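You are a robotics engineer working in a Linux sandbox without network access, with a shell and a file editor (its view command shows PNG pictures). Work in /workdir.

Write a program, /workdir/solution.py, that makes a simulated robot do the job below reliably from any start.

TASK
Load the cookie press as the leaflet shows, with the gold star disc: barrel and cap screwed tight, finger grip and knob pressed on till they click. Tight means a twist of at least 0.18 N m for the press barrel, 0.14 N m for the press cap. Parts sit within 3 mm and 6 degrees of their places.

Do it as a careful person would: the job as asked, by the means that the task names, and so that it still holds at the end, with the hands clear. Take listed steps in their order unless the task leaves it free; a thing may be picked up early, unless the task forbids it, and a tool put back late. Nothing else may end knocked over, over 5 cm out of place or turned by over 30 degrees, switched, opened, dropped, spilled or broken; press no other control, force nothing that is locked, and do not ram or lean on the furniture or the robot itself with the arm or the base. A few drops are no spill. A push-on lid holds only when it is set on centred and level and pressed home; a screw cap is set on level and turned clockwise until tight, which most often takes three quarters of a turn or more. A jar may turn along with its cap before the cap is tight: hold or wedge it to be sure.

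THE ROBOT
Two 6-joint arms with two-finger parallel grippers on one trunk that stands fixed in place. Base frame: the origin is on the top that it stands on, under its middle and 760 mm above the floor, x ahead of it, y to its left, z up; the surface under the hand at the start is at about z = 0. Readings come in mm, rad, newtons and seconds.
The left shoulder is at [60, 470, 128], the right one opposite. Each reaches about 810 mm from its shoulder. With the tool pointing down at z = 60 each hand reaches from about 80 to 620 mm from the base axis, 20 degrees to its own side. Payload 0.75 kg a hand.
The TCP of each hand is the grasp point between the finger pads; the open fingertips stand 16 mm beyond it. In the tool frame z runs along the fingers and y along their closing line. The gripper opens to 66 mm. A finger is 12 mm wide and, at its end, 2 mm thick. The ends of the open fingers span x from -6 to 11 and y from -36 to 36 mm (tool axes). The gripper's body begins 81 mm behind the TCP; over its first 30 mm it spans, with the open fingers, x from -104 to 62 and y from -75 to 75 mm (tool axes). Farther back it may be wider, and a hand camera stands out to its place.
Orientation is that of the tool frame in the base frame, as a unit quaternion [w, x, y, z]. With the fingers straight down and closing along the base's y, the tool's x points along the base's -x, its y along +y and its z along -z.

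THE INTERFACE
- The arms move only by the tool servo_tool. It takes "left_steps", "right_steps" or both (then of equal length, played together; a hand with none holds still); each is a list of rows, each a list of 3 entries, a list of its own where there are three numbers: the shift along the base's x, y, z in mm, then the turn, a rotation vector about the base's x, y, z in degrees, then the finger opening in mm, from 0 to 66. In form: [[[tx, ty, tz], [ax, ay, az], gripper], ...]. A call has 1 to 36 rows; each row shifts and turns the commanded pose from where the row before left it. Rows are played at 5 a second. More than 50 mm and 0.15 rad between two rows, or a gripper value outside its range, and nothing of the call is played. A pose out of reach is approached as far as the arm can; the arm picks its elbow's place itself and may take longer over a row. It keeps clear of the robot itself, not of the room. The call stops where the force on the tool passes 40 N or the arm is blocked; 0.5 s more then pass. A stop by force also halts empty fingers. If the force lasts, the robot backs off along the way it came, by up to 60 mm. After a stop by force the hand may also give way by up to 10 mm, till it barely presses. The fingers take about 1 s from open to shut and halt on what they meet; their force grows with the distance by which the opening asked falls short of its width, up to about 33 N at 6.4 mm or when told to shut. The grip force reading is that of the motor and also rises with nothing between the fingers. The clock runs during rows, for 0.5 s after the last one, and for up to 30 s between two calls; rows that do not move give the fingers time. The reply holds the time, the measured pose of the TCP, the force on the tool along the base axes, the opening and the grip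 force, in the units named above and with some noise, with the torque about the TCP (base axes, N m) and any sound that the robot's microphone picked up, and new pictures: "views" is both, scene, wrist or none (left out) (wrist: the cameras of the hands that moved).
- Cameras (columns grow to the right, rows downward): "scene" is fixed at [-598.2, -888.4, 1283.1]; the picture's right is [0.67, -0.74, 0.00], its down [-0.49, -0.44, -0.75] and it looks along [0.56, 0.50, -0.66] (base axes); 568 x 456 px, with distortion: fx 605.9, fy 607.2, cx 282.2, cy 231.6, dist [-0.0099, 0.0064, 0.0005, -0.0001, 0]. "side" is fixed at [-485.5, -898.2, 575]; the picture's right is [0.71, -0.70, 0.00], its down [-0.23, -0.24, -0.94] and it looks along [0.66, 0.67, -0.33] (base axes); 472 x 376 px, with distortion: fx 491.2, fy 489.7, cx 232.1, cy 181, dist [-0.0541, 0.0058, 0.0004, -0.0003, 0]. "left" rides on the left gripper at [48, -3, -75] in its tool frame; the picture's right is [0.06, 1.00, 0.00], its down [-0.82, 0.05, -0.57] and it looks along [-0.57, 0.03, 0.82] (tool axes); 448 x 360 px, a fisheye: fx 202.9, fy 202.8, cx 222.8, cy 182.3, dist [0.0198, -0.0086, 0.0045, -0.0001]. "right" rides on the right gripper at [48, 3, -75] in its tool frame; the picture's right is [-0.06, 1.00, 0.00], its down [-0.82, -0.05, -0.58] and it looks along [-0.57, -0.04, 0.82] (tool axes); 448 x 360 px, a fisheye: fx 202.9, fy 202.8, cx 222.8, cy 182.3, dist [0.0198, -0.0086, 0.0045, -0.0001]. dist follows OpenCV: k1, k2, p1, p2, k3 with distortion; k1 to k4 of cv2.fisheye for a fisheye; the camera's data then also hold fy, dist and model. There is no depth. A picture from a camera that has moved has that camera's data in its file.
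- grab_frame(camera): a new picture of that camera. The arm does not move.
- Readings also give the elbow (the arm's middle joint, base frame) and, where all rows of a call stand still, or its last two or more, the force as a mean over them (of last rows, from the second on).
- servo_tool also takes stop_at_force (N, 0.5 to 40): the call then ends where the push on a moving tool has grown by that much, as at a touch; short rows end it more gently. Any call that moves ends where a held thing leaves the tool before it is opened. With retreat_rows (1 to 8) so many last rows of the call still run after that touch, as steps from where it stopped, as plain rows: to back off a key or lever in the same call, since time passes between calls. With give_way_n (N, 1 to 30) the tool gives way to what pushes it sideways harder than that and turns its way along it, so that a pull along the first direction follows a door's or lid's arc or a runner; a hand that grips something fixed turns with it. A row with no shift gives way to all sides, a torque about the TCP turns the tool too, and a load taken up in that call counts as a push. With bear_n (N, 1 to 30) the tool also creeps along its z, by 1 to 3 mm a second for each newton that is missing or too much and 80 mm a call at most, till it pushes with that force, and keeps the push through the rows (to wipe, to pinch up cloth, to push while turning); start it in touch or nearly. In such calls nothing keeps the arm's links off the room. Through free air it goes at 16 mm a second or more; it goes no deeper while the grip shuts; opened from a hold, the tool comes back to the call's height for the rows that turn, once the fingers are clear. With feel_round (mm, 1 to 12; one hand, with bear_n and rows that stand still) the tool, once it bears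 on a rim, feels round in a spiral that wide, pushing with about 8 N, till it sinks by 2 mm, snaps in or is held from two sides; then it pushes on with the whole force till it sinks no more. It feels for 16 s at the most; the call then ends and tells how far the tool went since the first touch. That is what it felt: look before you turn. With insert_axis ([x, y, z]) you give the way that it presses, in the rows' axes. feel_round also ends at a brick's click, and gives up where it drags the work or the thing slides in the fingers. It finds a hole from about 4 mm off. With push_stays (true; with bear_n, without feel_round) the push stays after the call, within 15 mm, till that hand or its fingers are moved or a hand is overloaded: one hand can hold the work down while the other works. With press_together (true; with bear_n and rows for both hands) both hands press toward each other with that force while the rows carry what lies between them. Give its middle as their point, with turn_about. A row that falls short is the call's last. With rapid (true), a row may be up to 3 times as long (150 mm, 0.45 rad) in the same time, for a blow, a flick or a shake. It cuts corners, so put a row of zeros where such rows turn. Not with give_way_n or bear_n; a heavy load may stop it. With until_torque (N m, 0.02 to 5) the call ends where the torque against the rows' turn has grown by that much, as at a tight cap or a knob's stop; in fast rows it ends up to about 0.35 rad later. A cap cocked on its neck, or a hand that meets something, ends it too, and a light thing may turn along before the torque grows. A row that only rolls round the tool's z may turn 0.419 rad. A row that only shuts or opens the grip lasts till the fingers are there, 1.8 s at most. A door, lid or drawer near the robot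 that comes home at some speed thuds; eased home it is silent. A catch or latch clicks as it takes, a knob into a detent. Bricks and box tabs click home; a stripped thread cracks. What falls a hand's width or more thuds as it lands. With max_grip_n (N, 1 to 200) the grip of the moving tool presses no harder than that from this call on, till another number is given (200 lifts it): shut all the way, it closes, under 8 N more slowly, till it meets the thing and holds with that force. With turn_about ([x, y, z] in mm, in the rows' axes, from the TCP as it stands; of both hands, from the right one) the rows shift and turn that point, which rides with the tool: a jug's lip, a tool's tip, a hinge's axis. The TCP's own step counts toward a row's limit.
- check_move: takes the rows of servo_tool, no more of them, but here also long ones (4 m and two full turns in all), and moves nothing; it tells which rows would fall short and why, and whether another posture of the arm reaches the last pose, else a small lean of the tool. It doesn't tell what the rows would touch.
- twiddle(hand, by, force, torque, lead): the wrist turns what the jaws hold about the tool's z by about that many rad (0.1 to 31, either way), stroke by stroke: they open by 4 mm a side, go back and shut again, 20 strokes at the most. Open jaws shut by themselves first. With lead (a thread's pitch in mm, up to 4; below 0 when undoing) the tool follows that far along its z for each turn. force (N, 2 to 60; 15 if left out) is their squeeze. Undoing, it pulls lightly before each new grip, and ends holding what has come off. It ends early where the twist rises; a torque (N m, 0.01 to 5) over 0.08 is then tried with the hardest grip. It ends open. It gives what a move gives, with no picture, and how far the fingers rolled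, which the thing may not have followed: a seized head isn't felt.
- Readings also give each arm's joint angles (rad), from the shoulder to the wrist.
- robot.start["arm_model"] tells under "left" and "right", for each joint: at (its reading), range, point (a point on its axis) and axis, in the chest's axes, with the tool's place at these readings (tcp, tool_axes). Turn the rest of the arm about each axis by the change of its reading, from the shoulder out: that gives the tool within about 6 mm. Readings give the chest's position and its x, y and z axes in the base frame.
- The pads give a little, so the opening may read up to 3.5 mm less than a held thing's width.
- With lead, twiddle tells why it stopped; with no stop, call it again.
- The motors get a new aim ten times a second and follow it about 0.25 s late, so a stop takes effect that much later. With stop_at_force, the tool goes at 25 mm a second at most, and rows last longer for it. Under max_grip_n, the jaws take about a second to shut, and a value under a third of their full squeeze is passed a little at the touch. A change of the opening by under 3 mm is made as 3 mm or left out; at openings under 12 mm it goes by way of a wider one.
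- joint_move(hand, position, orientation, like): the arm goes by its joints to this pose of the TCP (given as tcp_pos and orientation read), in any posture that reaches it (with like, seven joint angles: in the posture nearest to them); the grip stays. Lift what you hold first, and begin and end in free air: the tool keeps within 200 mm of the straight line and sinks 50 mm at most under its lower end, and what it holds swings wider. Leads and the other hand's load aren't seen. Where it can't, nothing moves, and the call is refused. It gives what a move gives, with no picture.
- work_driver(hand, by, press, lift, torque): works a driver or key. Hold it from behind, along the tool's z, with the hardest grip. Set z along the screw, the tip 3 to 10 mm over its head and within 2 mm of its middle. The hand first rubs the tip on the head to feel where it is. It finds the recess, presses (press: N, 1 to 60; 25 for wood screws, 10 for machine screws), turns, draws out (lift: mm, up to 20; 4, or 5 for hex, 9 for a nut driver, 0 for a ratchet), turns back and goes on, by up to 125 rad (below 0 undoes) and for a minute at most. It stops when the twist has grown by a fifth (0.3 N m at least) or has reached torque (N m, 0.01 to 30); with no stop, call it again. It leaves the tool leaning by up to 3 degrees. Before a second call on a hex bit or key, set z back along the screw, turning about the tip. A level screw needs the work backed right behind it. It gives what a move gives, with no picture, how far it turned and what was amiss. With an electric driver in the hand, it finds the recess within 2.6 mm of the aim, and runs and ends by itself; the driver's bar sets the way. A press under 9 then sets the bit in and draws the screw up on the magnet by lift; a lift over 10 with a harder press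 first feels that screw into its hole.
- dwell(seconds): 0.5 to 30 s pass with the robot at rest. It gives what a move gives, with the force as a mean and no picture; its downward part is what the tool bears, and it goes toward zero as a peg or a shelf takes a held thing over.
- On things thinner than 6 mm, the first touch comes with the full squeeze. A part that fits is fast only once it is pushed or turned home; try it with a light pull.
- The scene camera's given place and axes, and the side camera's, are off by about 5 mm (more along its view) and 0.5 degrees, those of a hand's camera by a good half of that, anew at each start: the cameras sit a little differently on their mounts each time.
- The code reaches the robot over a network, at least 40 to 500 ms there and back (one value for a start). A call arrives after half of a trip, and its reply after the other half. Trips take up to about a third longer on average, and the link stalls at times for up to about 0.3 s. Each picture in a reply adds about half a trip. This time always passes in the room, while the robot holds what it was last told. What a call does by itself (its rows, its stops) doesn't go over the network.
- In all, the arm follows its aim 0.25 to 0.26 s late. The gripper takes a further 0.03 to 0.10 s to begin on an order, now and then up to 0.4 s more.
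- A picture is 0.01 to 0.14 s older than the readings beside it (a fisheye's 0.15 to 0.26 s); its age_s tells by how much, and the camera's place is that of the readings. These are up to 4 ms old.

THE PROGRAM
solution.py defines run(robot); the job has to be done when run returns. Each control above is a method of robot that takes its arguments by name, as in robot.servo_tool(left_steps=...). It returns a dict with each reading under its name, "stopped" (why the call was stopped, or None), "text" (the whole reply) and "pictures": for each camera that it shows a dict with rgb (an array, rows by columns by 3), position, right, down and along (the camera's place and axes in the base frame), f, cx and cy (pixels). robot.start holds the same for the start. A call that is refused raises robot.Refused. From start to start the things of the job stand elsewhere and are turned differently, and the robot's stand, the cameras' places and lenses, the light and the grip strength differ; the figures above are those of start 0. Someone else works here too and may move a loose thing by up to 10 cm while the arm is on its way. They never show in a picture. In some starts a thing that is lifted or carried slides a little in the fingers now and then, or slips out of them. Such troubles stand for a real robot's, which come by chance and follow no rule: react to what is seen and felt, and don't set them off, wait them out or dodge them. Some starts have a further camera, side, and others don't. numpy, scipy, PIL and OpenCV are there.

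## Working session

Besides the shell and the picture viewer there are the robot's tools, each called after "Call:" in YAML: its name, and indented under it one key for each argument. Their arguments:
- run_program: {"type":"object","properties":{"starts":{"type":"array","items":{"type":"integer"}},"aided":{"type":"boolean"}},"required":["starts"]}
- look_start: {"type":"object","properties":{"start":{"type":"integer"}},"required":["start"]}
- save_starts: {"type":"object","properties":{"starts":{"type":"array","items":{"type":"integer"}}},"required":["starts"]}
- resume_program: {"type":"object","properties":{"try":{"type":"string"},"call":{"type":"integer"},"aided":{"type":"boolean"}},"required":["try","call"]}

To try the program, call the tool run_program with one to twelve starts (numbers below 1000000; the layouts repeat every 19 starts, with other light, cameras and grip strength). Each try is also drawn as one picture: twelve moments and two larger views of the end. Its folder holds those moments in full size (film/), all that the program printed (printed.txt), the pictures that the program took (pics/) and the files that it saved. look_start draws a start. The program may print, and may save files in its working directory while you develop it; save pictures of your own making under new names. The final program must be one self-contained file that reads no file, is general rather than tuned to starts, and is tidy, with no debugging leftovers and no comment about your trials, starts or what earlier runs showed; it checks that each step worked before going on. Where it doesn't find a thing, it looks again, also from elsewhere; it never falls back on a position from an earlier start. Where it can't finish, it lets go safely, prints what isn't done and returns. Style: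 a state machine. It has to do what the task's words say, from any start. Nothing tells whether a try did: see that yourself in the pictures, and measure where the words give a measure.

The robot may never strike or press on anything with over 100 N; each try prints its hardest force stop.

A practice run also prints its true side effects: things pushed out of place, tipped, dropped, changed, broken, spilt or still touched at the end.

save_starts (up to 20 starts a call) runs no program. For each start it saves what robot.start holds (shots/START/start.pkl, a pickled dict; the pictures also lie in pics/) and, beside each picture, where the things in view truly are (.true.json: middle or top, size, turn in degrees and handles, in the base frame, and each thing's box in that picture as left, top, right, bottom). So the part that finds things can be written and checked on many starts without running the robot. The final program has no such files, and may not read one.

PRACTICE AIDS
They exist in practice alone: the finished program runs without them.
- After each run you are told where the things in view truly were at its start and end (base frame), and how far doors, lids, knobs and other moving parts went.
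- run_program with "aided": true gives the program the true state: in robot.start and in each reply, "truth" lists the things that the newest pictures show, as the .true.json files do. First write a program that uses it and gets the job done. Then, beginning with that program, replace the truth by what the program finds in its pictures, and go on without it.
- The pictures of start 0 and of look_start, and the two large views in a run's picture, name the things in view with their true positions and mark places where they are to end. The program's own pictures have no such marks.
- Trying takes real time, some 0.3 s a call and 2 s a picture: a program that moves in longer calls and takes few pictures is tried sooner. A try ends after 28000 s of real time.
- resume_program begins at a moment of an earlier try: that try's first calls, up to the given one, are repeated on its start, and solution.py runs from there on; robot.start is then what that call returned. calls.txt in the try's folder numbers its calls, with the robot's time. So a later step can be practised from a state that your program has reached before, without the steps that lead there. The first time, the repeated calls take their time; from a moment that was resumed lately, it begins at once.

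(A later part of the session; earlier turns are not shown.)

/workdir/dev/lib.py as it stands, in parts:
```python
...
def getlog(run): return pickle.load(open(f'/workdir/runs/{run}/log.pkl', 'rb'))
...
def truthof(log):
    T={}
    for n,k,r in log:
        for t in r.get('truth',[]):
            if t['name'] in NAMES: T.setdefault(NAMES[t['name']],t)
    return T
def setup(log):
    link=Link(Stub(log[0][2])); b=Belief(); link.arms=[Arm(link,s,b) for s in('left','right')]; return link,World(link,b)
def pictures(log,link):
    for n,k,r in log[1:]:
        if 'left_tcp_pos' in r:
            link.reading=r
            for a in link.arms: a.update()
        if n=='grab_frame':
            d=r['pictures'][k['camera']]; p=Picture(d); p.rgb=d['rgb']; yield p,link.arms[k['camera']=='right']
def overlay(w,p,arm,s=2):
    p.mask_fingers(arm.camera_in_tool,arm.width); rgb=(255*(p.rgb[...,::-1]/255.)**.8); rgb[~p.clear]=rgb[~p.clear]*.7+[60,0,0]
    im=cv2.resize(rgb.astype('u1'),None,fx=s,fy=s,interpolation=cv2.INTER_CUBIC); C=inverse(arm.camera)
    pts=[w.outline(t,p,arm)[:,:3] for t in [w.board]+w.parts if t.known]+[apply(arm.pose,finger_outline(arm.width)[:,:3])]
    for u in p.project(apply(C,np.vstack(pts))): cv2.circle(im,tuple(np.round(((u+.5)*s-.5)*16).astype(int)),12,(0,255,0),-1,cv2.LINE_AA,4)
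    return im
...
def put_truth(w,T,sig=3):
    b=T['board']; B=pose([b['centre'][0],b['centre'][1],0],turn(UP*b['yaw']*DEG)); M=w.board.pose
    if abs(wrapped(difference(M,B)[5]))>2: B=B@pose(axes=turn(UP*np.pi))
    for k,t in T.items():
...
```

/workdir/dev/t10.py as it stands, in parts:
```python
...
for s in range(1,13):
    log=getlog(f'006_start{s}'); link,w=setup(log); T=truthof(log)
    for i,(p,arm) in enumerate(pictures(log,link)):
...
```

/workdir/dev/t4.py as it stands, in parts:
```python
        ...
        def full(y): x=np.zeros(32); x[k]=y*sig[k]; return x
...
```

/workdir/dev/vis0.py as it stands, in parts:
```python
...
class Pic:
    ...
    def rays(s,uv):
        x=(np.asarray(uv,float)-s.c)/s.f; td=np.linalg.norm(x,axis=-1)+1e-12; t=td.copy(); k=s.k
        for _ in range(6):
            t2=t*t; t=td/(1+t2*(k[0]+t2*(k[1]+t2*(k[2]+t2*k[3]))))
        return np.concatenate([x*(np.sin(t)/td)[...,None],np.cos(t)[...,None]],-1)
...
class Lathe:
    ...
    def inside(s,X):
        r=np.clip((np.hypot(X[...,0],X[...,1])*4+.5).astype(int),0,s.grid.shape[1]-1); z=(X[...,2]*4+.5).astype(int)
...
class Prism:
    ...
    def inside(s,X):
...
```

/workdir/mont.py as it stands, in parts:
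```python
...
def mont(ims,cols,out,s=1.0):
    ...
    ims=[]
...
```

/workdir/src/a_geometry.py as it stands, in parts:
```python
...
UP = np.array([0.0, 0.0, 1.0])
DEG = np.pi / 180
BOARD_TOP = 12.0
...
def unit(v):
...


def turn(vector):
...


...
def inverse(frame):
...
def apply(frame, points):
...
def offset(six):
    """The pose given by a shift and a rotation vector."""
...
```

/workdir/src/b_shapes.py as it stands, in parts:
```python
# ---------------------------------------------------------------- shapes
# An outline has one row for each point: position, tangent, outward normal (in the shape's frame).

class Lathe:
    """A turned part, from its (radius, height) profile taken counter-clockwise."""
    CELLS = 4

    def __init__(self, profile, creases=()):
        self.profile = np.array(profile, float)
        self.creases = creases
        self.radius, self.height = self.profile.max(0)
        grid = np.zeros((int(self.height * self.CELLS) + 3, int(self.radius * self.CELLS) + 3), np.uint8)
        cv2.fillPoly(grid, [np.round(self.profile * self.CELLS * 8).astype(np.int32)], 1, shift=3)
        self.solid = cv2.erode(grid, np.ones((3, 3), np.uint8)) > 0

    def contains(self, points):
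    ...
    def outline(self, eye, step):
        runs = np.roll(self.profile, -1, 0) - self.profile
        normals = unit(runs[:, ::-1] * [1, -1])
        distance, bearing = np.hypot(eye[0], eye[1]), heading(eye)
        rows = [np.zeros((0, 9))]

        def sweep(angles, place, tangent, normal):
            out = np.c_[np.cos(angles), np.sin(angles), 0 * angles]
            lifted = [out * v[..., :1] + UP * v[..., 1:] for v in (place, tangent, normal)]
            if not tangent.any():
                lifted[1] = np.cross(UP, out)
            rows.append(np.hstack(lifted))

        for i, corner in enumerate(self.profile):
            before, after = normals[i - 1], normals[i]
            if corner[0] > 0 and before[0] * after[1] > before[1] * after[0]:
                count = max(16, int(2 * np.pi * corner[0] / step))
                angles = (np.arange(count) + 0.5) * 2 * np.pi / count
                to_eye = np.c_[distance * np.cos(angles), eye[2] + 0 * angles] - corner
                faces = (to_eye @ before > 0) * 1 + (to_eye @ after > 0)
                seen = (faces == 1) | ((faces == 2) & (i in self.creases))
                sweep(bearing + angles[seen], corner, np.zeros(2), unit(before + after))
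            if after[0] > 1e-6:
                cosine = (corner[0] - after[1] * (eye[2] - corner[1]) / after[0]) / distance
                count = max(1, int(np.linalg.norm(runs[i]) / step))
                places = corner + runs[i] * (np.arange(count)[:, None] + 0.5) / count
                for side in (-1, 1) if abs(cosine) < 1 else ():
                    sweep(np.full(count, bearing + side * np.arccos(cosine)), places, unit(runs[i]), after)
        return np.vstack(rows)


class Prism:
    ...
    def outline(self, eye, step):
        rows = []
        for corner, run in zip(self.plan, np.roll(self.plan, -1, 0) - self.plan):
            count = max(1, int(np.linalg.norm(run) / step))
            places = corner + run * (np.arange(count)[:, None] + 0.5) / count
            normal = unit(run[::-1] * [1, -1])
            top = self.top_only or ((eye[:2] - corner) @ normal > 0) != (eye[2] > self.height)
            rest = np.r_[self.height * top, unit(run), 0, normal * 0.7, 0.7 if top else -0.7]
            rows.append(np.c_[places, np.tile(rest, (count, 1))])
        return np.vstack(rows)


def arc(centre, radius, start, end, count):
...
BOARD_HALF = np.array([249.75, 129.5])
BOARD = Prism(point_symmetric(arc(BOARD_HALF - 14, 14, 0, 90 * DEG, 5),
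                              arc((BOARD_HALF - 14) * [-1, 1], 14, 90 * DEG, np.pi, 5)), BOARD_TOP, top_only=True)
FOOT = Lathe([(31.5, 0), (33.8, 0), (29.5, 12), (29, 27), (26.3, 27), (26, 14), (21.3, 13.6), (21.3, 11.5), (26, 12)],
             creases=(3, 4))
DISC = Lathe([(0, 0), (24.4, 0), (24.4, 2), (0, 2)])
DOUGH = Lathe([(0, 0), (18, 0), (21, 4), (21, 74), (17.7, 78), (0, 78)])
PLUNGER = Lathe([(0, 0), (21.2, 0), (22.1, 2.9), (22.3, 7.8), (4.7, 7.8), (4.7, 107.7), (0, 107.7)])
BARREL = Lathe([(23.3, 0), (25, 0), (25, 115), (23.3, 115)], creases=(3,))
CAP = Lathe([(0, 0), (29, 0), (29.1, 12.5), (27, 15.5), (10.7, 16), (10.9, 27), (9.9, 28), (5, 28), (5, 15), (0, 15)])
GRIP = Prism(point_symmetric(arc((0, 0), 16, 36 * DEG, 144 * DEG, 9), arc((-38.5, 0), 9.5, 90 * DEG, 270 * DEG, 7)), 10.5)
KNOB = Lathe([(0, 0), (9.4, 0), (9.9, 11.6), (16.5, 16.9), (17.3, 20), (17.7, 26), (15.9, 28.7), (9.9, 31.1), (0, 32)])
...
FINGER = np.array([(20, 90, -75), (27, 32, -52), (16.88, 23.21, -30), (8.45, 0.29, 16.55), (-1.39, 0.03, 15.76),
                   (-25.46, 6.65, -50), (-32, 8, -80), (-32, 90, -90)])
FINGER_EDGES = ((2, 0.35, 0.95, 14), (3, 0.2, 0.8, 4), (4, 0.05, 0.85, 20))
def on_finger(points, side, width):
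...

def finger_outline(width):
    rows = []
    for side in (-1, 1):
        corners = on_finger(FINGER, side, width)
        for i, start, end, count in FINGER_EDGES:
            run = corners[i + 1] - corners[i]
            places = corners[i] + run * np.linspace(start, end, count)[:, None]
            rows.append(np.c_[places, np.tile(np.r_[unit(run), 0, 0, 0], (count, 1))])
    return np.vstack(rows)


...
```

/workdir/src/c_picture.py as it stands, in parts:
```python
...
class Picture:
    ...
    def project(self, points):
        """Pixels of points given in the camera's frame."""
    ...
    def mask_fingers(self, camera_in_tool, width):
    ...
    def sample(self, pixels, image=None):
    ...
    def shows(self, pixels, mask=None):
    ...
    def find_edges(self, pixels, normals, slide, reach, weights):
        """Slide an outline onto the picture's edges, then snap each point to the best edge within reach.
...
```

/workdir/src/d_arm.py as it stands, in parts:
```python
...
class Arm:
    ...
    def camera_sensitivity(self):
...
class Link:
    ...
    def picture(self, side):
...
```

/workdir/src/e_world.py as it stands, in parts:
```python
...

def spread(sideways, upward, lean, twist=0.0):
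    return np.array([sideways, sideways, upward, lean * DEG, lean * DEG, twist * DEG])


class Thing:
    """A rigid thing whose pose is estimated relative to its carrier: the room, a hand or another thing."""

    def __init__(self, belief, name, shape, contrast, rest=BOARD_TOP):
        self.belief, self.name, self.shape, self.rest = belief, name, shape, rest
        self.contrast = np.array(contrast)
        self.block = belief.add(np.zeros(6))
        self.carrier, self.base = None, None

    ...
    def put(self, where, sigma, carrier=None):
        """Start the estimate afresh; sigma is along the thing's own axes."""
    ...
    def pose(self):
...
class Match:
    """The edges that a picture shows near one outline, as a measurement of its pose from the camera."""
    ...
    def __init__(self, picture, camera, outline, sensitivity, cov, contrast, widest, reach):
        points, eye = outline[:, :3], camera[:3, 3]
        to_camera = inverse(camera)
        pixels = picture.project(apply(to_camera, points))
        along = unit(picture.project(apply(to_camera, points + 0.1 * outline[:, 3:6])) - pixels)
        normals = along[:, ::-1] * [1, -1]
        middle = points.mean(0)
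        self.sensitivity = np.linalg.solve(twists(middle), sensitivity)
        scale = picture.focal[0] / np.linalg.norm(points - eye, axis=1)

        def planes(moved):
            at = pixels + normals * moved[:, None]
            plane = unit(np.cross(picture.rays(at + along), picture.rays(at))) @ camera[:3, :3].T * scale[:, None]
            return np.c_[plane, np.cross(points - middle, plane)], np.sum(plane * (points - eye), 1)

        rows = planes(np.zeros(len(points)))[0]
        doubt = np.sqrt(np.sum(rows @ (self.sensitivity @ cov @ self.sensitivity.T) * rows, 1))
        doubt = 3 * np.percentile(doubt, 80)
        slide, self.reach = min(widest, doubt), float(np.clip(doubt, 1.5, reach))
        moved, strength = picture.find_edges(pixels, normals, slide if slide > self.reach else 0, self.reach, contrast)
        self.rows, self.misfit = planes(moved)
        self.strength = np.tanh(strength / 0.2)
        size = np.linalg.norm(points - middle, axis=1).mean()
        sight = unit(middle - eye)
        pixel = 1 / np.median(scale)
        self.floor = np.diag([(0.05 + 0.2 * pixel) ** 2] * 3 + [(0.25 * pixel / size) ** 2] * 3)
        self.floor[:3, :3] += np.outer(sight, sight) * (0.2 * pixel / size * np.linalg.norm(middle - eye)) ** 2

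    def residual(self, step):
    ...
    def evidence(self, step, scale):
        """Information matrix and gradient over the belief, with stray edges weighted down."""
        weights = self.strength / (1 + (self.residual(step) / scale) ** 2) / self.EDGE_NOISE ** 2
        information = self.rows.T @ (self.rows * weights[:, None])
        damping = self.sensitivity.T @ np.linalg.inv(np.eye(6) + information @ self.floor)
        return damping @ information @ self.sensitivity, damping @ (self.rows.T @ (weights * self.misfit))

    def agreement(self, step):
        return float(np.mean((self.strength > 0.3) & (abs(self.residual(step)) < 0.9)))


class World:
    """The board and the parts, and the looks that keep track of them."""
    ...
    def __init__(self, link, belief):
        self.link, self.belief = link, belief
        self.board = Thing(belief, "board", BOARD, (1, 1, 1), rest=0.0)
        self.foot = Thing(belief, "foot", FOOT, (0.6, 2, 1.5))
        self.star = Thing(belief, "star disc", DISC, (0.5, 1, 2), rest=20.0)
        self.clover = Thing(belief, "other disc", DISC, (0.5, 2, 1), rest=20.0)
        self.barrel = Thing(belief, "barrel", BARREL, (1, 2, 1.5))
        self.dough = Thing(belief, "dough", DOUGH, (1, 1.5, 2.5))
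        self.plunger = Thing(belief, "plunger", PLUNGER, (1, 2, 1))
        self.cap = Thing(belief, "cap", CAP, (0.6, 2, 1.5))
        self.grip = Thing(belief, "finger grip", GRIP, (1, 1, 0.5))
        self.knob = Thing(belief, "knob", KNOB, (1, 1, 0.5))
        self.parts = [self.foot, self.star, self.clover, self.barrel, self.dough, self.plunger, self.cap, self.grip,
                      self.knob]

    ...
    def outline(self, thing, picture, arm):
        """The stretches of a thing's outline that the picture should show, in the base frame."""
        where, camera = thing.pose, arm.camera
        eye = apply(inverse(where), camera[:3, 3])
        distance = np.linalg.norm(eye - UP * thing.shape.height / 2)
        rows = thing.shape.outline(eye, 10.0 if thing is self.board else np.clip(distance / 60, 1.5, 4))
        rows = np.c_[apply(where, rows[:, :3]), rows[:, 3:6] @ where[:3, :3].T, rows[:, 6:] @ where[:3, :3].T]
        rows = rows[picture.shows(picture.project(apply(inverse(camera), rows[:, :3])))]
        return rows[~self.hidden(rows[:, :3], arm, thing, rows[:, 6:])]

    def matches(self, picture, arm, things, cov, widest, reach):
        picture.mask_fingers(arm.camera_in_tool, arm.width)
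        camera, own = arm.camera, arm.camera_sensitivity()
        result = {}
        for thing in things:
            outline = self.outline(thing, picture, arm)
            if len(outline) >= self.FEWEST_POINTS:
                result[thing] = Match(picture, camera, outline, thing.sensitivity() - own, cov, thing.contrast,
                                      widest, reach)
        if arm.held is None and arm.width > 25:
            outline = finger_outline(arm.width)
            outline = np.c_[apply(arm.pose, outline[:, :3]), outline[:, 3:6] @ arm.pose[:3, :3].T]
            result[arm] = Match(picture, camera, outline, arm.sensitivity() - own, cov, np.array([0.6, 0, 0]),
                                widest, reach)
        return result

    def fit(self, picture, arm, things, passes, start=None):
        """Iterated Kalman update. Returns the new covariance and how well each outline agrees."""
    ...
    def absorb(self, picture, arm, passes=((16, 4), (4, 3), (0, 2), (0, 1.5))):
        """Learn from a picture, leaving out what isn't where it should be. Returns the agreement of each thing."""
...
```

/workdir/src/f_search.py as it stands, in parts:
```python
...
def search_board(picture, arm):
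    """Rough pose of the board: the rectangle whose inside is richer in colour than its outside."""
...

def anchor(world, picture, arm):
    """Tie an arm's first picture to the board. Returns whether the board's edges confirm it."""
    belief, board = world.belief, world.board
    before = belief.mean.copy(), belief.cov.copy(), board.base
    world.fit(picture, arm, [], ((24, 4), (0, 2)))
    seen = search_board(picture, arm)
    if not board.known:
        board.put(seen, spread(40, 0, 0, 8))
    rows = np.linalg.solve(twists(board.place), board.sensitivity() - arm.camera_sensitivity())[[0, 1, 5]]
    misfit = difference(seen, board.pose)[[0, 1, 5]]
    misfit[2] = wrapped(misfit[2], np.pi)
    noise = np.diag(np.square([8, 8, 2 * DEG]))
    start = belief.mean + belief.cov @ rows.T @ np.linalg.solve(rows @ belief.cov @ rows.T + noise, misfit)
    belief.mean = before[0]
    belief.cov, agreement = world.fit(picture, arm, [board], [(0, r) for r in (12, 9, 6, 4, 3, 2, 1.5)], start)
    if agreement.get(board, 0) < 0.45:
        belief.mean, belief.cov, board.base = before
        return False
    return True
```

View /workdir/v/a.png

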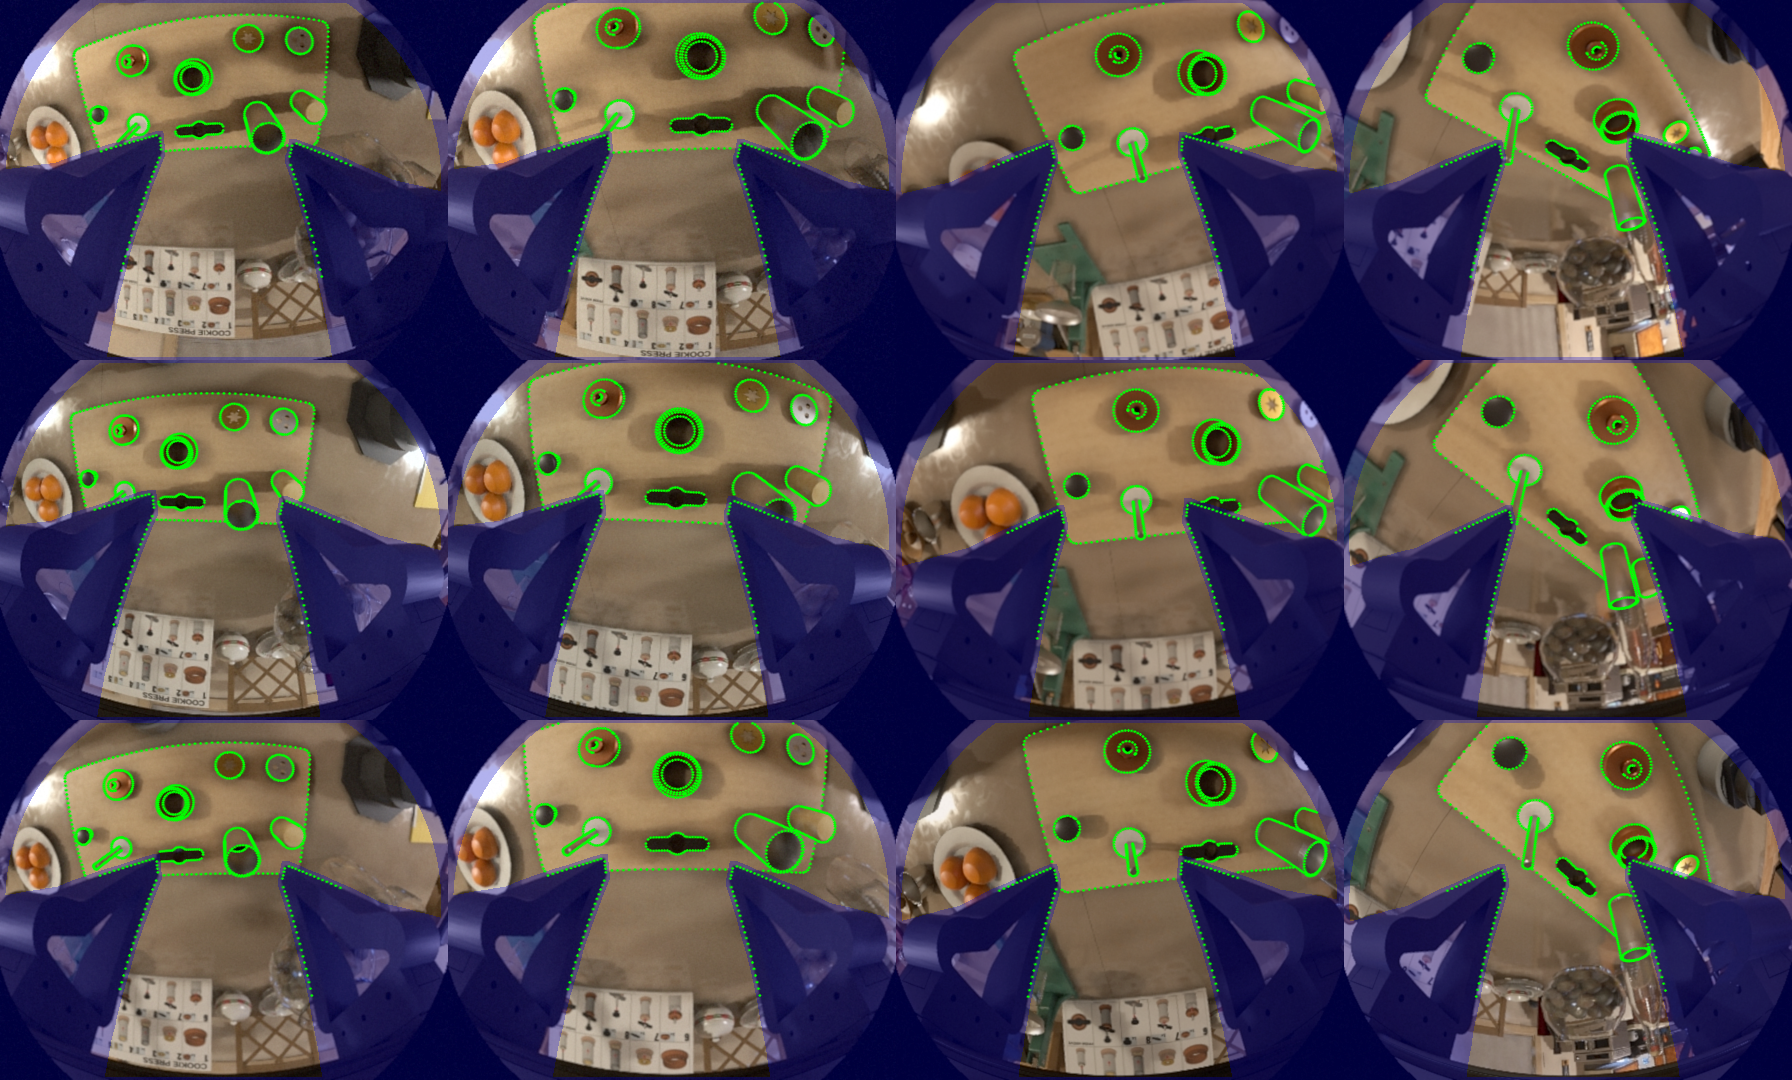

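```bash
cd /workdir && python - <<'E'
s=open('src/e_world.py').read()
a=s.index("        self.board = Thing("); b=s.index("        self.parts = [")
s=s[:a]+'''        self.board = Thing(belief, "board", BOARD, (1, 1, 1), rest=0.0)
        self.foot = Thing(belief, "foot", FOOT, (0.6, 2, 1.5), Patch(COPPER, rings((26, 22)), rings((42, 8), (9, 8))))
        self.star = Thing(belief, "star disc", DISC, (0.5, 1, 2), Patch(GOLD, rings((19, 2)), rings((31, 0))), 20.0)
        self.clover = Thing(belief, "other disc", DISC, (0.5, 2, 1), Patch(SILVER, rings((19, 2)), rings((31, 0))), 20.0)
        self.barrel = Thing(belief, "barrel", BARREL, (1, 2, 1.5), Patch(STEEL, rings((18, 115)), rings((31, 115))))
        self.dough = Thing(belief, "dough", DOUGH, (1, 1.5, 2.5),
                           Patch(PALE, rings((13, 78), (10, 15)), rings((29, 76), (29, 2))))
        self.plunger = Thing(belief, "plunger", PLUNGER, (1, 2, 1), Patch(WHITE, rings((16, 8)), rings((30, 4))))
        self.cap = Thing(belief, "cap", CAP, (0.6, 2, 1.5), Patch(COPPER, rings((23, 15), (13, 16)), rings((38, 8))))
        self.grip = Thing(belief, "finger grip", GRIP, (1, 1, 0.5), Patch(BLACK, bars(4, 9), bars(19, 5)))
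        self.knob = Thing(belief, "knob", KNOB, (1, 1, 0.5), Patch(SLATE, rings((11, 23)), rings((24, 23))))
'''+s[b:]
s=s.replace('''    def __init__(self, belief, name, shape, contrast, rest=BOARD_TOP):
        self.belief, self.name, self.shape, self.rest = belief, name, shape, rest
''','''    def __init__(self, belief, name, shape, contrast, patch=None, rest=BOARD_TOP):
        self.belief, self.name, self.shape, self.patch, self.rest = belief, name, shape, patch, rest
''')
s=s.replace('''def spread(''','''# Colours as ranges of lightness, redness and yellowness over the board's own.
COPPER = ((-1.2, 0.19, -0.45), (0.6, 0.5, -0.14))
GOLD = ((-0.9, -0.08, 0.23), (0.8, 0.2, 0.5))
SILVER = ((-0.6, -0.3, -0.16), (0.9, -0.08, 0.0))
STEEL = ((-1.2, -0.3, -0.1), (0.0, -0.08, 0.03))
PALE = ((-0.5, -0.1, 0.08), (0.7, 0.05, 0.19))
WHITE = ((0.0, -0.22, -0.02), (0.7, -0.11, 0.06))
BLACK = ((-2.0, -0.15, -0.16), (-1.05, 0.02, 0.02))
SLATE = ((-1.5, -0.22, -0.1), (-0.6, -0.08, 0.02))


def rings(*circles):
    return np.vstack([np.c_[arc((0, 0), radius, 0, 330 * DEG, 12), np.full(12, height)] for radius, height in circles])


def bars(apart, height):
    return np.array([(x, y, height) for x in (-40, -30, -20, 20, 30, 40) for y in (-apart, apart)], float)


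class Patch:
    """Where on a part its colour shows, and where round it it doesn't."""
    SOFTNESS = np.array([0.15, 0.025, 0.025])

    def __init__(self, colour, inside, outside):
        self.low, self.high = np.array(colour)
        self.inside, self.outside = inside, outside

    def likeness(self, colours):
        beyond = (colours - np.clip(colours, self.low, self.high)) / self.SOFTNESS
        return np.exp(-0.5 * np.square(beyond).sum(-1)).astype(np.float32)


def spread(''',1)
open('src/e_world.py','w').write(s)
s=open('src/f_search.py').read()
a=s.index("def anchor")
s=s[:a]+'''def align_roughly(world, picture, arm):
    """The draw from the belief that lays all known outlines best on the picture's edges."""
    belief, camera = world.belief, arm.camera
    outline = np.vstack([world.outline(thing, picture, arm)[::3] for thing in [world.board] + world.parts if thing.known])
    points, to_camera = outline[:, :3], inverse(camera)
    along = unit(picture.project(apply(to_camera, points + outline[:, 3:6])) - picture.project(apply(to_camera, points)))
    sensitivity = arm.camera_sensitivity() - world.board.sensitivity()
    best, random = np.zeros(len(belief.mean)), np.random.default_rng(0)
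    for scale, blur in ((1.1, 3.0), (0.35, 2.5), (0.12, 1.5)):
        smooth = cv2.GaussianBlur(picture.colour * np.float32([0.5, 2, 1.5]), (0, 0), blur)
        across, down = cv2.Sobel(smooth, -1, 1, 0) / 8, cv2.Sobel(smooth, -1, 0, 1) / 8
        draws = best + scale * random.multivariate_normal(0 * best, belief.cov, 5000, method="eigh", check_valid="ignore")
        motions = (draws @ sensitivity.T)[:, None]
        pixels = picture.project(apply(to_camera, points - motions[..., :3] - np.cross(motions[..., 3:], points)))
        slope = picture.sample(pixels, across) * along[:, 1:] - picture.sample(pixels, down) * along[:, :1]
        best = draws[np.argmax(np.sum(np.tanh(np.linalg.norm(slope, axis=-1) * blur / 0.1) * picture.shows(pixels), 1))]
    return belief.mean + best


def anchor(world, picture, arm):
    """Tie an arm's first picture to the board. Returns whether the board's edges confirm it."""
    belief, board = world.belief, world.board
    before = belief.mean.copy(), belief.cov.copy(), board.base
    belief.cov, _ = world.fit(picture, arm, [], ((24, 8), (0, 6), (0, 3), (0, 1.5)))
    picture.mask_fingers(arm.camera_in_tool, arm.width)
    if board.known:
        start, passes = align_roughly(world, picture, arm), ((8, 4), (0, 3), (0, 2), (0, 1.5))
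    else:
        board.put(search_board(picture, arm), spread(40, 0, 0, 8))
        start, passes = None, [(0, reach) for reach in (12, 9, 6, 4, 3, 2, 1.5)]
    belief.cov, agreement = world.fit(picture, arm, [thing for thing in [board] + world.parts if thing.known], passes, start)
    if agreement.get(board, 0) < 0.55:
        belief.mean, belief.cov, board.base = before
        return False
    return True


class Search:
    """Looks all over the board for upright parts in one picture."""

    def __init__(self, world, picture, arm):
        self.world, self.picture, self.arm = world, picture, arm
        self.to_camera = inverse(arm.camera)
        steps = [np.arange(-half - 20, half + 20, 4.0) for half in BOARD_HALF]
        self.spots = apply(world.board.pose, np.stack(np.meshgrid(*steps, [0.0]), -1).reshape(-1, 3))
        pixels = self.pixels(self.spots + UP * BOARD_TOP)
        shown = picture.shows(pixels)
        self.colours = picture.colour - (np.median(picture.sample(pixels[shown]), 0) if shown.any() else 0)

    def pixels(self, points):
        return self.picture.project(apply(self.to_camera, points))

    def colour_score(self, likeness, part, places, axes):
        means = []
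        for probes in (part.patch.inside, part.patch.outside):
            pixels = self.pixels(places[:, None] + probes @ axes.T)
            shown = self.picture.shows(pixels)
            means.append((self.picture.sample(pixels, likeness) * shown).sum(1) / np.maximum(shown.sum(1), 0.8 * len(probes)))
        return means[0] - means[1]

    def edge_score(self, part, where):
        """How much of the part's outline the picture shows if it stands there."""
        base, part.base = part.base, where @ inverse(offset(self.world.belief.mean[part.block]))
        outline = self.world.outline(part, self.picture, self.arm)
        part.base = base
        if len(outline) < 2 * World.FEWEST_POINTS:
            return 0.0
        pixels = self.pixels(outline[:, :3])
        normals = unit(self.pixels(outline[:, :3] + 0.1 * outline[:, 3:6]) - pixels)[:, ::-1] * [1, -1]
        return np.tanh(self.picture.find_edges(pixels, normals, 3, 1.2, part.contrast)[1] / 0.2).mean()

    def candidates(self, part):
        likeness = part.patch.likeness(self.colours)
        places = self.spots + UP * part.rest
        places = places[self.picture.sample(self.pixels(places + UP * part.patch.inside[0, 2]),
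                                            cv2.dilate(likeness, np.ones((31, 31)))) > 0.5]
        if not len(places):
            return
        headings = [turn(UP * yaw) for yaw in (np.arange(0, 180, 6) * DEG if isinstance(part.shape, Prism) else [0.0])]
        scores = np.array([self.colour_score(likeness, part, places, axes) for axes in headings])
        for _ in range(4):
            if scores.max() < 0.3:
                return
            near = np.linalg.norm(places - places[scores.max(0).argmax()], axis=1) < 15
            best = scores * near > scores.max() - 0.06
            place = places[best.nonzero()[1]].mean(0)
            where = pose(place, headings[np.argmax((scores * best).sum(1))])
            yield scores.max() * self.edge_score(part, where), where
            scores[:, np.linalg.norm(places - place, axis=1) < 25] = 0

    def spot(self, part, where):
        return unit(apply(self.to_camera @ where, UP * part.patch.inside[0, 2]))

    def find(self, wanted):
        """Give each wanted part the best place that no other part explains. Returns those found."""
        offers = [(score, part, where) for part in wanted for score, where in self.candidates(part) if score > 0.3]
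        taken = [(part, part.pose) for part in self.world.parts if part.known and part not in wanted]
        found = []
        for _, part, where in sorted(offers, key=lambda offer: -offer[0]):
            size = 20 / np.linalg.norm(apply(self.to_camera, where[:3, 3]))
            if part not in found and all(np.linalg.norm(self.spot(part, where) - self.spot(*other)) > size for other in taken):
                part.put(where, spread(3, 0.1, 0.05, 5 * isinstance(part.shape, Prism)))
                taken.append((part, where))
                found.append(part)
        return found


'''
open('src/f_search.py','w').write(s)
E
cat > dev/t11.py <<'E'
from lib import *
import time
for s in range(1,13):
    log=getlog(f'006_start{s}'); link,w=setup(log); T=truthof(log); out=[]; t0=time.time()
    for i,(p,arm) in enumerate(pictures(log,link)):
        if i==0: anchor(w,p,arm); put_truth(w,T,5)
        if i==3: out.append('anchor %s'%anchor(w,p,arm)); 
        ag=w.absorb(p,arm)
        if i==3: out.append('f %.2f b %.2f'%(ag[arm],ag[w.board]))
        keep=(w.belief.mean.copy(),w.belief.cov.copy(),[t.base for t in w.parts]); true={t:t.place for t in w.parts}
        for t in w.parts: t.base=None
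        S=Search(w,p,arm)
        for t in w.parts:
            c=[(sc,np.linalg.norm(wh[:3,3]-true[t])) for sc,wh in S.candidates(t)]
            good=max([sc for sc,d in c if d<10],default=0); bad=max([sc for sc,d in c if d>=10],default=0)
            if bad>.3 and bad>good-.15: out.append('%d:%s %.2f/%.2f'%(i,t.name,good,bad))
        f=S.find(w.parts)
        for t in w.parts:
            if t in f and np.linalg.norm(t.place-true[t])>8: out.append('WRONG %d:%s %.0f'%(i,t.name,np.linalg.norm(t.place-true[t])))
            if t not in f and i==0: out.append('miss %d:%s'%(i,t.name))
        w.belief.mean,w.belief.cov=keep[:2]
        for t,b in zip(w.parts,keep[2]): t.base=b
    print(s,'%.0fs'%(time.time()-t0),*out,sep='; ')
E
python dev/t11.py
```

```text
1; 12s; 0:other disc 0.30/0.51; miss 0:other disc; miss 0:barrel; anchor True; f 0.97 b 1.00; 3:other disc 0.00/0.43; 3:dough 0.00/0.32; WRONG 3:dough 16
2; 13s; anchor True; f 0.87 b 0.99; 3:dough 0.00/0.37; 3:finger grip 0.16/0.39; WRONG 3:dough 14; WRONG 3:finger grip 267; WRONG 4:dough 9
3; 12s; 0:other disc 0.23/0.46; miss 0:other disc; anchor True; f 0.97 b 0.98; 3:dough 0.35/0.33; WRONG 3:dough 10
4; 12s; 0:other disc 0.52/0.53; miss 0:barrel; WRONG 1:other disc 8; anchor True; f 0.64 b 1.00; WRONG 3:finger grip 9; 4:dough 0.00/0.35; WRONG 4:dough 15
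5; 12s; miss 0:barrel; anchor True; f 0.97 b 0.96; WRONG 4:dough 8
6; 12s; miss 0:barrel; 2:other disc 0.00/0.34; WRONG 2:cap 10; anchor True; f 0.97 b 1.00
7; 12s; 0:other disc 0.53/0.45; miss 0:barrel; 2:knob 0.00/0.31; WRONG 2:knob 285; anchor True; f 0.96 b 1.00; 3:dough 0.00/0.36; WRONG 3:other disc 8; WRONG 3:dough 10
8; 8s; 0:other disc 0.21/0.55; miss 0:other disc; 2:other disc 0.00/0.51; anchor True; f 0.97 b 1.00
9; 8s; miss 0:barrel; anchor True; f 0.89 b 0.99; 3:star disc 0.00/0.51; WRONG 3:star disc 10
10; 7s; 0:other disc 0.27/0.47; miss 0:other disc; anchor True; f 0.97 b 0.97; 3:dough 0.00/0.31; WRONG 3:dough 10; WRONG 4:star disc 9
11; 6s; 1:other disc 0.00/0.33; anchor True; f 0.97 b 1.00; 4:dough 0.00/0.37; WRONG 4:dough 14
12; 7s; 0:other disc 0.36/0.65; miss 0:barrel; anchor True; f 1.00 b 1.00
```

```bash
cd /workdir && python - <<'E'
s=open('src/f_search.py').read()
s=s.replace('''            means.append((self.picture.sample(pixels, likeness) * shown).sum(1) / np.maximum(shown.sum(1), 0.8 * len(probes)))
        return means[0] - means[1]''','''            means.append((self.picture.sample(pixels, likeness) * shown).sum(1) / np.maximum(shown.sum(1), 0.9 * len(probes)))
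        return means[0] * (1 - part.patch.lonely * means[1])''')
s=s.replace("for _ in range(4):","for _ in range(6):").replace("spread(3, 0.1, 0.05, 5 *","spread(5, 0.1, 0.05, 5 *")
s=s.replace("if score > 0.3]","if score > 0.4]")
open('src/f_search.py','w').write(s)
s=open('src/e_world.py').read()
s=s.replace('''    def __init__(self, colour, inside, outside):
        self.low, self.high = np.array(colour)
        self.inside, self.outside = inside, outside''','''    def __init__(self, colour, inside, outside, lonely=1.0):
        self.low, self.high = np.array(colour)
        self.inside, self.outside, self.lonely = inside, outside, lonely''')
s=s.replace("rings((18, 115)), rings((31, 115))))","rings((18, 115)), rings((31, 115)), 0.5))")
s=s.replace("STEEL = ((-1.2, -0.3, -0.1), (0.0, -0.08, 0.03))","STEEL = ((-1.5, -0.3, -0.1), (-0.1, -0.1, 0.02))")
s=s.replace("SILVER = ((-0.6, -0.3, -0.16), (0.9, -0.08, 0.0))","SILVER = ((-0.5, -0.3, -0.16), (0.9, -0.06, -0.04))")
open('src/e_world.py','w').write(s)
E
sed -i 's/>8: out/>12: out/; s/d<10/d<14/; s/d>=10/d>=14/; s/bad>.3 and/bad>.35 and/' dev/t11.py
cat >> dev/t11.py <<'E'
ims=[]
for s,j in((4,3),(1,0)):
    log=getlog(f'006_start{s}'); link,w=setup(log); T=truthof(log)
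    for i,(p,arm) in enumerate(pictures(log,link)):
        if i==0: anchor(w,p,arm); put_truth(w,T,5)
        if i==3: anchor(w,p,arm)
        w.absorb(p,arm)
        if i==j: ims.append(overlay(w,p,arm,2)); print(w.belief.mean[arm.mount_error])
mont(ims,2,'v/a.png')
E
python dev/t11.py
```

```text
1; 7s; miss 0:barrel; anchor True; f 0.97 b 1.00; 3:dough 0.27/0.37
2; 7s; anchor True; f 0.87 b 0.99; 3:finger grip 0.17/0.35
3; 7s; miss 0:barrel; anchor True; f 0.97 b 0.98
4; 7s; miss 0:barrel; anchor True; f 0.64 b 1.00
5; 7s; anchor True; f 0.97 b 0.96
6; 7s; miss 0:barrel; anchor True; f 0.97 b 1.00
7; 7s; miss 0:barrel; miss 0:knob; anchor True; f 0.96 b 1.00
8; 7s; miss 0:barrel; anchor True; f 0.97 b 1.00
9; 7s; miss 0:dough; anchor True; f 0.89 b 0.99
10; 7s; miss 0:other disc; miss 0:barrel; anchor True; f 0.97 b 0.97
11; 7s; miss 0:barrel; anchor True; f 0.97 b 1.00
12; 7s; miss 0:other disc; anchor True; f 1.00 b 1.00
[ 1.66  4.62  4.36  0.   -0.   -0.  ]
[-2.22  0.76  1.88  0.01  0.   -0.  ]
```

View /workdir/v/a.png

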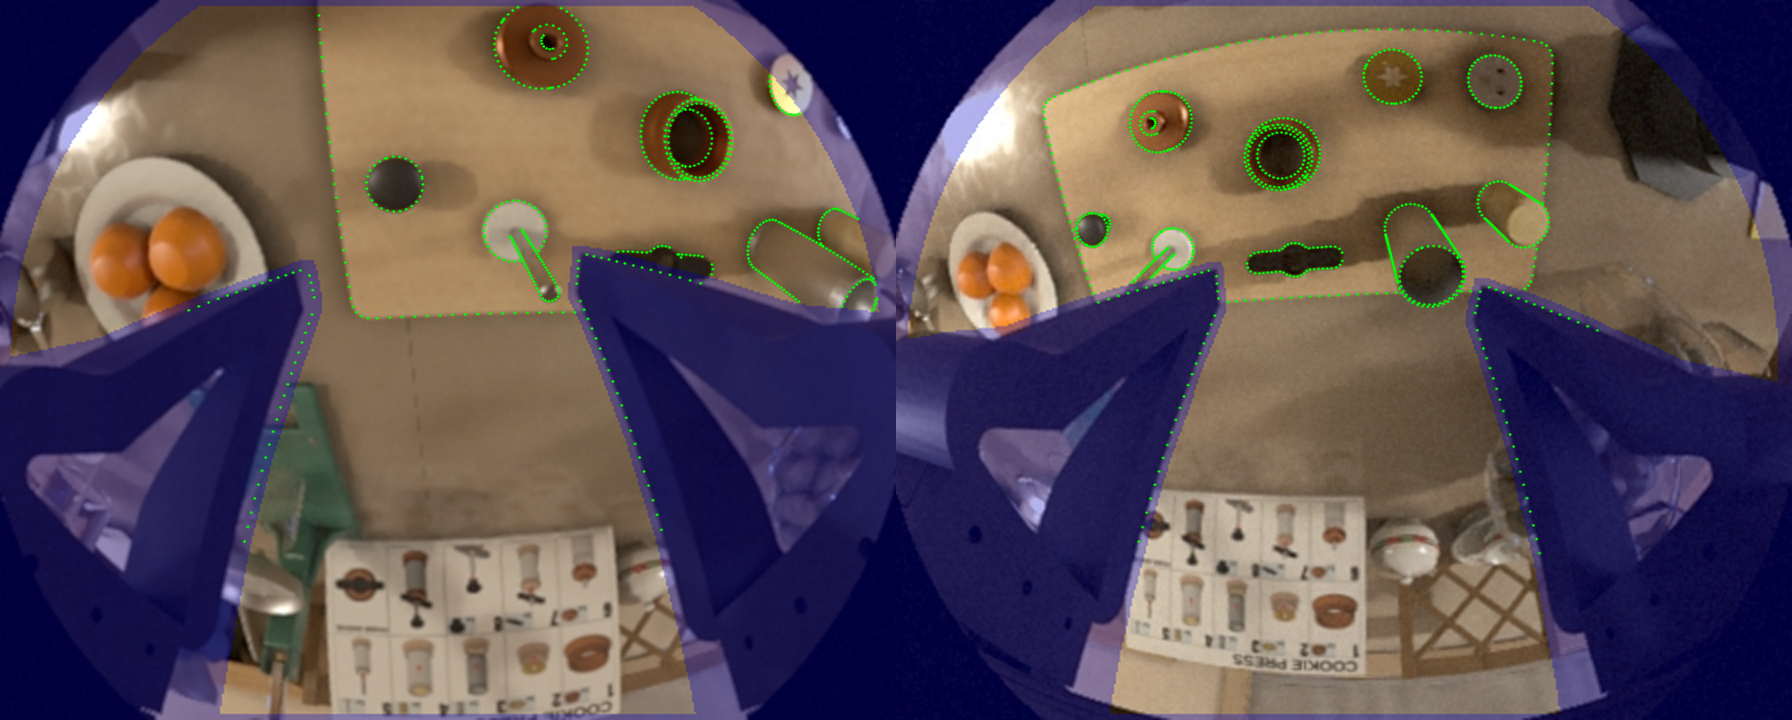

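```bash
cd /workdir && python - <<'E'
def sub(f,*pairs):
    s=open(f).read()
    for a,b in zip(pairs[::2],pairs[1::2]):
        assert a in s,(f,a); s=s.replace(a,b)
    open(f,'w').write(s)
sub('src/b_shapes.py',
"position, tangent, outward normal (in the shape's frame).","position, tangent, outward normal, and how clearly it shows.",
'''    """A turned part, from its (radius, height) profile taken counter-clockwise."""''','''    """A turned part, from its (radius, height) profile taken counter-clockwise.

    creases are corners that show even where both their faces are seen; faint ones often don't show.
    """''',
"def __init__(self, profile, creases=()):","def __init__(self, profile, creases=(), faint=()):",
"self.creases = creases","self.creases, self.faint = creases, faint",
"np.zeros((0, 9))","np.zeros((0, 10))",
"def sweep(angles, place, tangent, normal):","def sweep(angles, place, tangent, normal, faint):",
"rows.append(np.hstack(lifted))","rows.append(np.c_[np.hstack(lifted), np.where(faint, 0.2, 1 + 0 * angles)])",
"corner, np.zeros(2), unit(before + after))","corner, np.zeros(2), unit(before + after),\n                      (i in self.faint) | (faces[seen] == 2))",
"places, unit(runs[i]), after)","places, unit(runs[i]), after,\n                          i in self.faint)",
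"0.7 if top else -0.7]","0.7 if top else -0.7, 1]",
"             creases=(3, 4))","             creases=(3, 4), faint=(6, 7))",
"(23.3, 115)], creases=(3,))","(23.3, 115)], creases=(3,), faint=(0, 1))",
'''def finger_outline(width):
    rows = []
    for side in (-1, 1):
        corners = on_finger(FINGER, side, width)
        for i, start, end, count in FINGER_EDGES:
            run = corners[i + 1] - corners[i]
            places = corners[i] + run * np.linspace(start, end, count)[:, None]
            rows.append(np.c_[places, np.tile(np.r_[unit(run), 0, 0, 0], (count, 1))])
    return np.vstack(rows)
''','''def finger_outline(side, width):
    corners, rows = on_finger(FINGER, side, width), []
    for i, start, end, count in FINGER_EDGES:
        run = corners[i + 1] - corners[i]
        places = corners[i] + run * np.linspace(start, end, count)[:, None]
        rows.append(np.c_[places, np.tile(np.r_[unit(run), 0, 0, 0, 1], (count, 1))])
    return np.vstack(rows)


def placed(where, outline):
    axes = where[:3, :3].T
    return np.c_[apply(where, outline[:, :3]), outline[:, 3:6] @ axes, outline[:, 6:9] @ axes, outline[:, 9]]
''')
sub('src/e_world.py',
'''        rows = thing.shape.outline(eye, 10.0 if thing is self.board else np.clip(distance / 60, 1.5, 4))
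        rows = np.c_[apply(where, rows[:, :3]), rows[:, 3:6] @ where[:3, :3].T, rows[:, 6:] @ where[:3, :3].T]
''','''        rows = placed(where, thing.shape.outline(eye, 10.0 if thing is self.board else np.clip(distance / 60, 1.5, 4)))
''',
"thing, rows[:, 6:])]","thing, rows[:, 6:9])]",
'''        if arm.held is None and arm.width > 25:
            outline = finger_outline(arm.width)
            outline = np.c_[apply(arm.pose, outline[:, :3]), outline[:, 3:6] @ arm.pose[:3, :3].T]
            result[arm] = Match(picture, camera, outline, arm.sensitivity() - own, cov, np.array([0.6, 0, 0]),
                                widest, reach)
''','''        for side in (-1, 1) if arm.held is None and arm.width > 25 else ():
            outline = placed(arm.pose, finger_outline(side, arm.width))
            result[side] = Match(picture, camera, outline, arm.sensitivity() - own, cov, [0.6, 0, 0], widest, reach)
''',
"        self.strength = np.tanh(strength / 0.2)\n","        self.strength, self.clarity = np.tanh(strength / 0.2), outline[:, 9]\n",
"weights = self.strength / (1","weights = self.strength * np.sqrt(self.clarity) / (1",
"return float(np.mean((self.strength > 0.3) & (abs(self.residual(step)) < 0.9)))","return np.average((self.strength > 0.3) & (abs(self.residual(step)) < 0.9), weights=self.clarity)")
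sub('src/f_search.py',
"return np.tanh(self.picture.find_edges(pixels, normals, 3, 1.2, part.contrast)[1] / 0.2).mean()",
"strength = self.picture.find_edges(pixels, normals, 3, 1.2, part.contrast)[1]\n        return np.average(np.tanh(strength / 0.15), weights=outline[:, 9] ** 2)",
"((24, 8), (0, 6), (0, 3), (0, 1.5))","((26, 5), (6, 4), (0, 3), (0, 1.5))")
sub('dev/lib.py',"[apply(arm.pose,finger_outline(arm.width)[:,:3])]","[apply(arm.pose,finger_outline(sd,arm.width)[:,:3]) for sd in(-1,1)]")
sub('dev/t11.py',"'f %.2f b %.2f'%(ag[arm],ag[w.board])","'f %.2f %.2f b %.2f'%(ag[-1],ag[1],ag[w.board])")
E
cat > dev/sub.py <<'E'
def sub(f,*pairs):
    f='/workdir/'+f; s=open(f).read()
    for a,b in zip(pairs[::2],pairs[1::2]):
        assert a in s,(f,a); s=s.replace(a,b)
    open(f,'w').write(s)
def between(f,a,b,new):
    f='/workdir/'+f; s=open(f).read(); i=s.index(a); j=s.index(b,i) if b else len(s)
    open(f,'w').write(s[:i]+new+s[j:])
E
python dev/t11.py
```

```text
1; 8s; 0:barrel 0.39/0.39; miss 0:barrel; anchor True; f 1.00 0.97 b 1.00; 3:dough 0.29/0.38
2; 8s; anchor True; f 0.95 0.79 b 0.99; 3:finger grip 0.19/0.37; 4:dough 0.47/0.36
3; 8s; miss 0:barrel; anchor True; f 0.97 0.97 b 0.98; 3:dough 0.00/0.40
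4; 14s; miss 0:barrel; anchor True; f 0.89 0.97 b 1.00; WRONG 4:dough 14
5; 10s; anchor True; f 0.97 0.97 b 0.98
6; 11s; miss 0:barrel; anchor True; f 0.95 1.00 b 1.00
7; 10s; miss 0:barrel; miss 0:knob; anchor True; f 0.97 0.95 b 0.98
8; 9s; 0:barrel 0.24/0.39; miss 0:barrel; anchor True; f 0.95 1.00 b 1.00
9; 10s; miss 0:dough; anchor True; f 0.92 0.87 b 0.99; 3:dough 0.35/0.44; WRONG 3:dough 19
10; 9s; 0:barrel 0.43/0.39; anchor True; f 0.95 1.00 b 0.97; WRONG 3:dough 12
11; 9s; miss 0:barrel; anchor True; f 0.95 1.00 b 1.00; 4:dough 0.44/0.38; WRONG 4:dough 13
12; 10s; anchor True; f 1.00 1.00 b 1.00
[ 2.87  2.49  9.4  -0.   -0.    0.  ]
[-2.08  0.76  1.9   0.01  0.   -0.  ]
```

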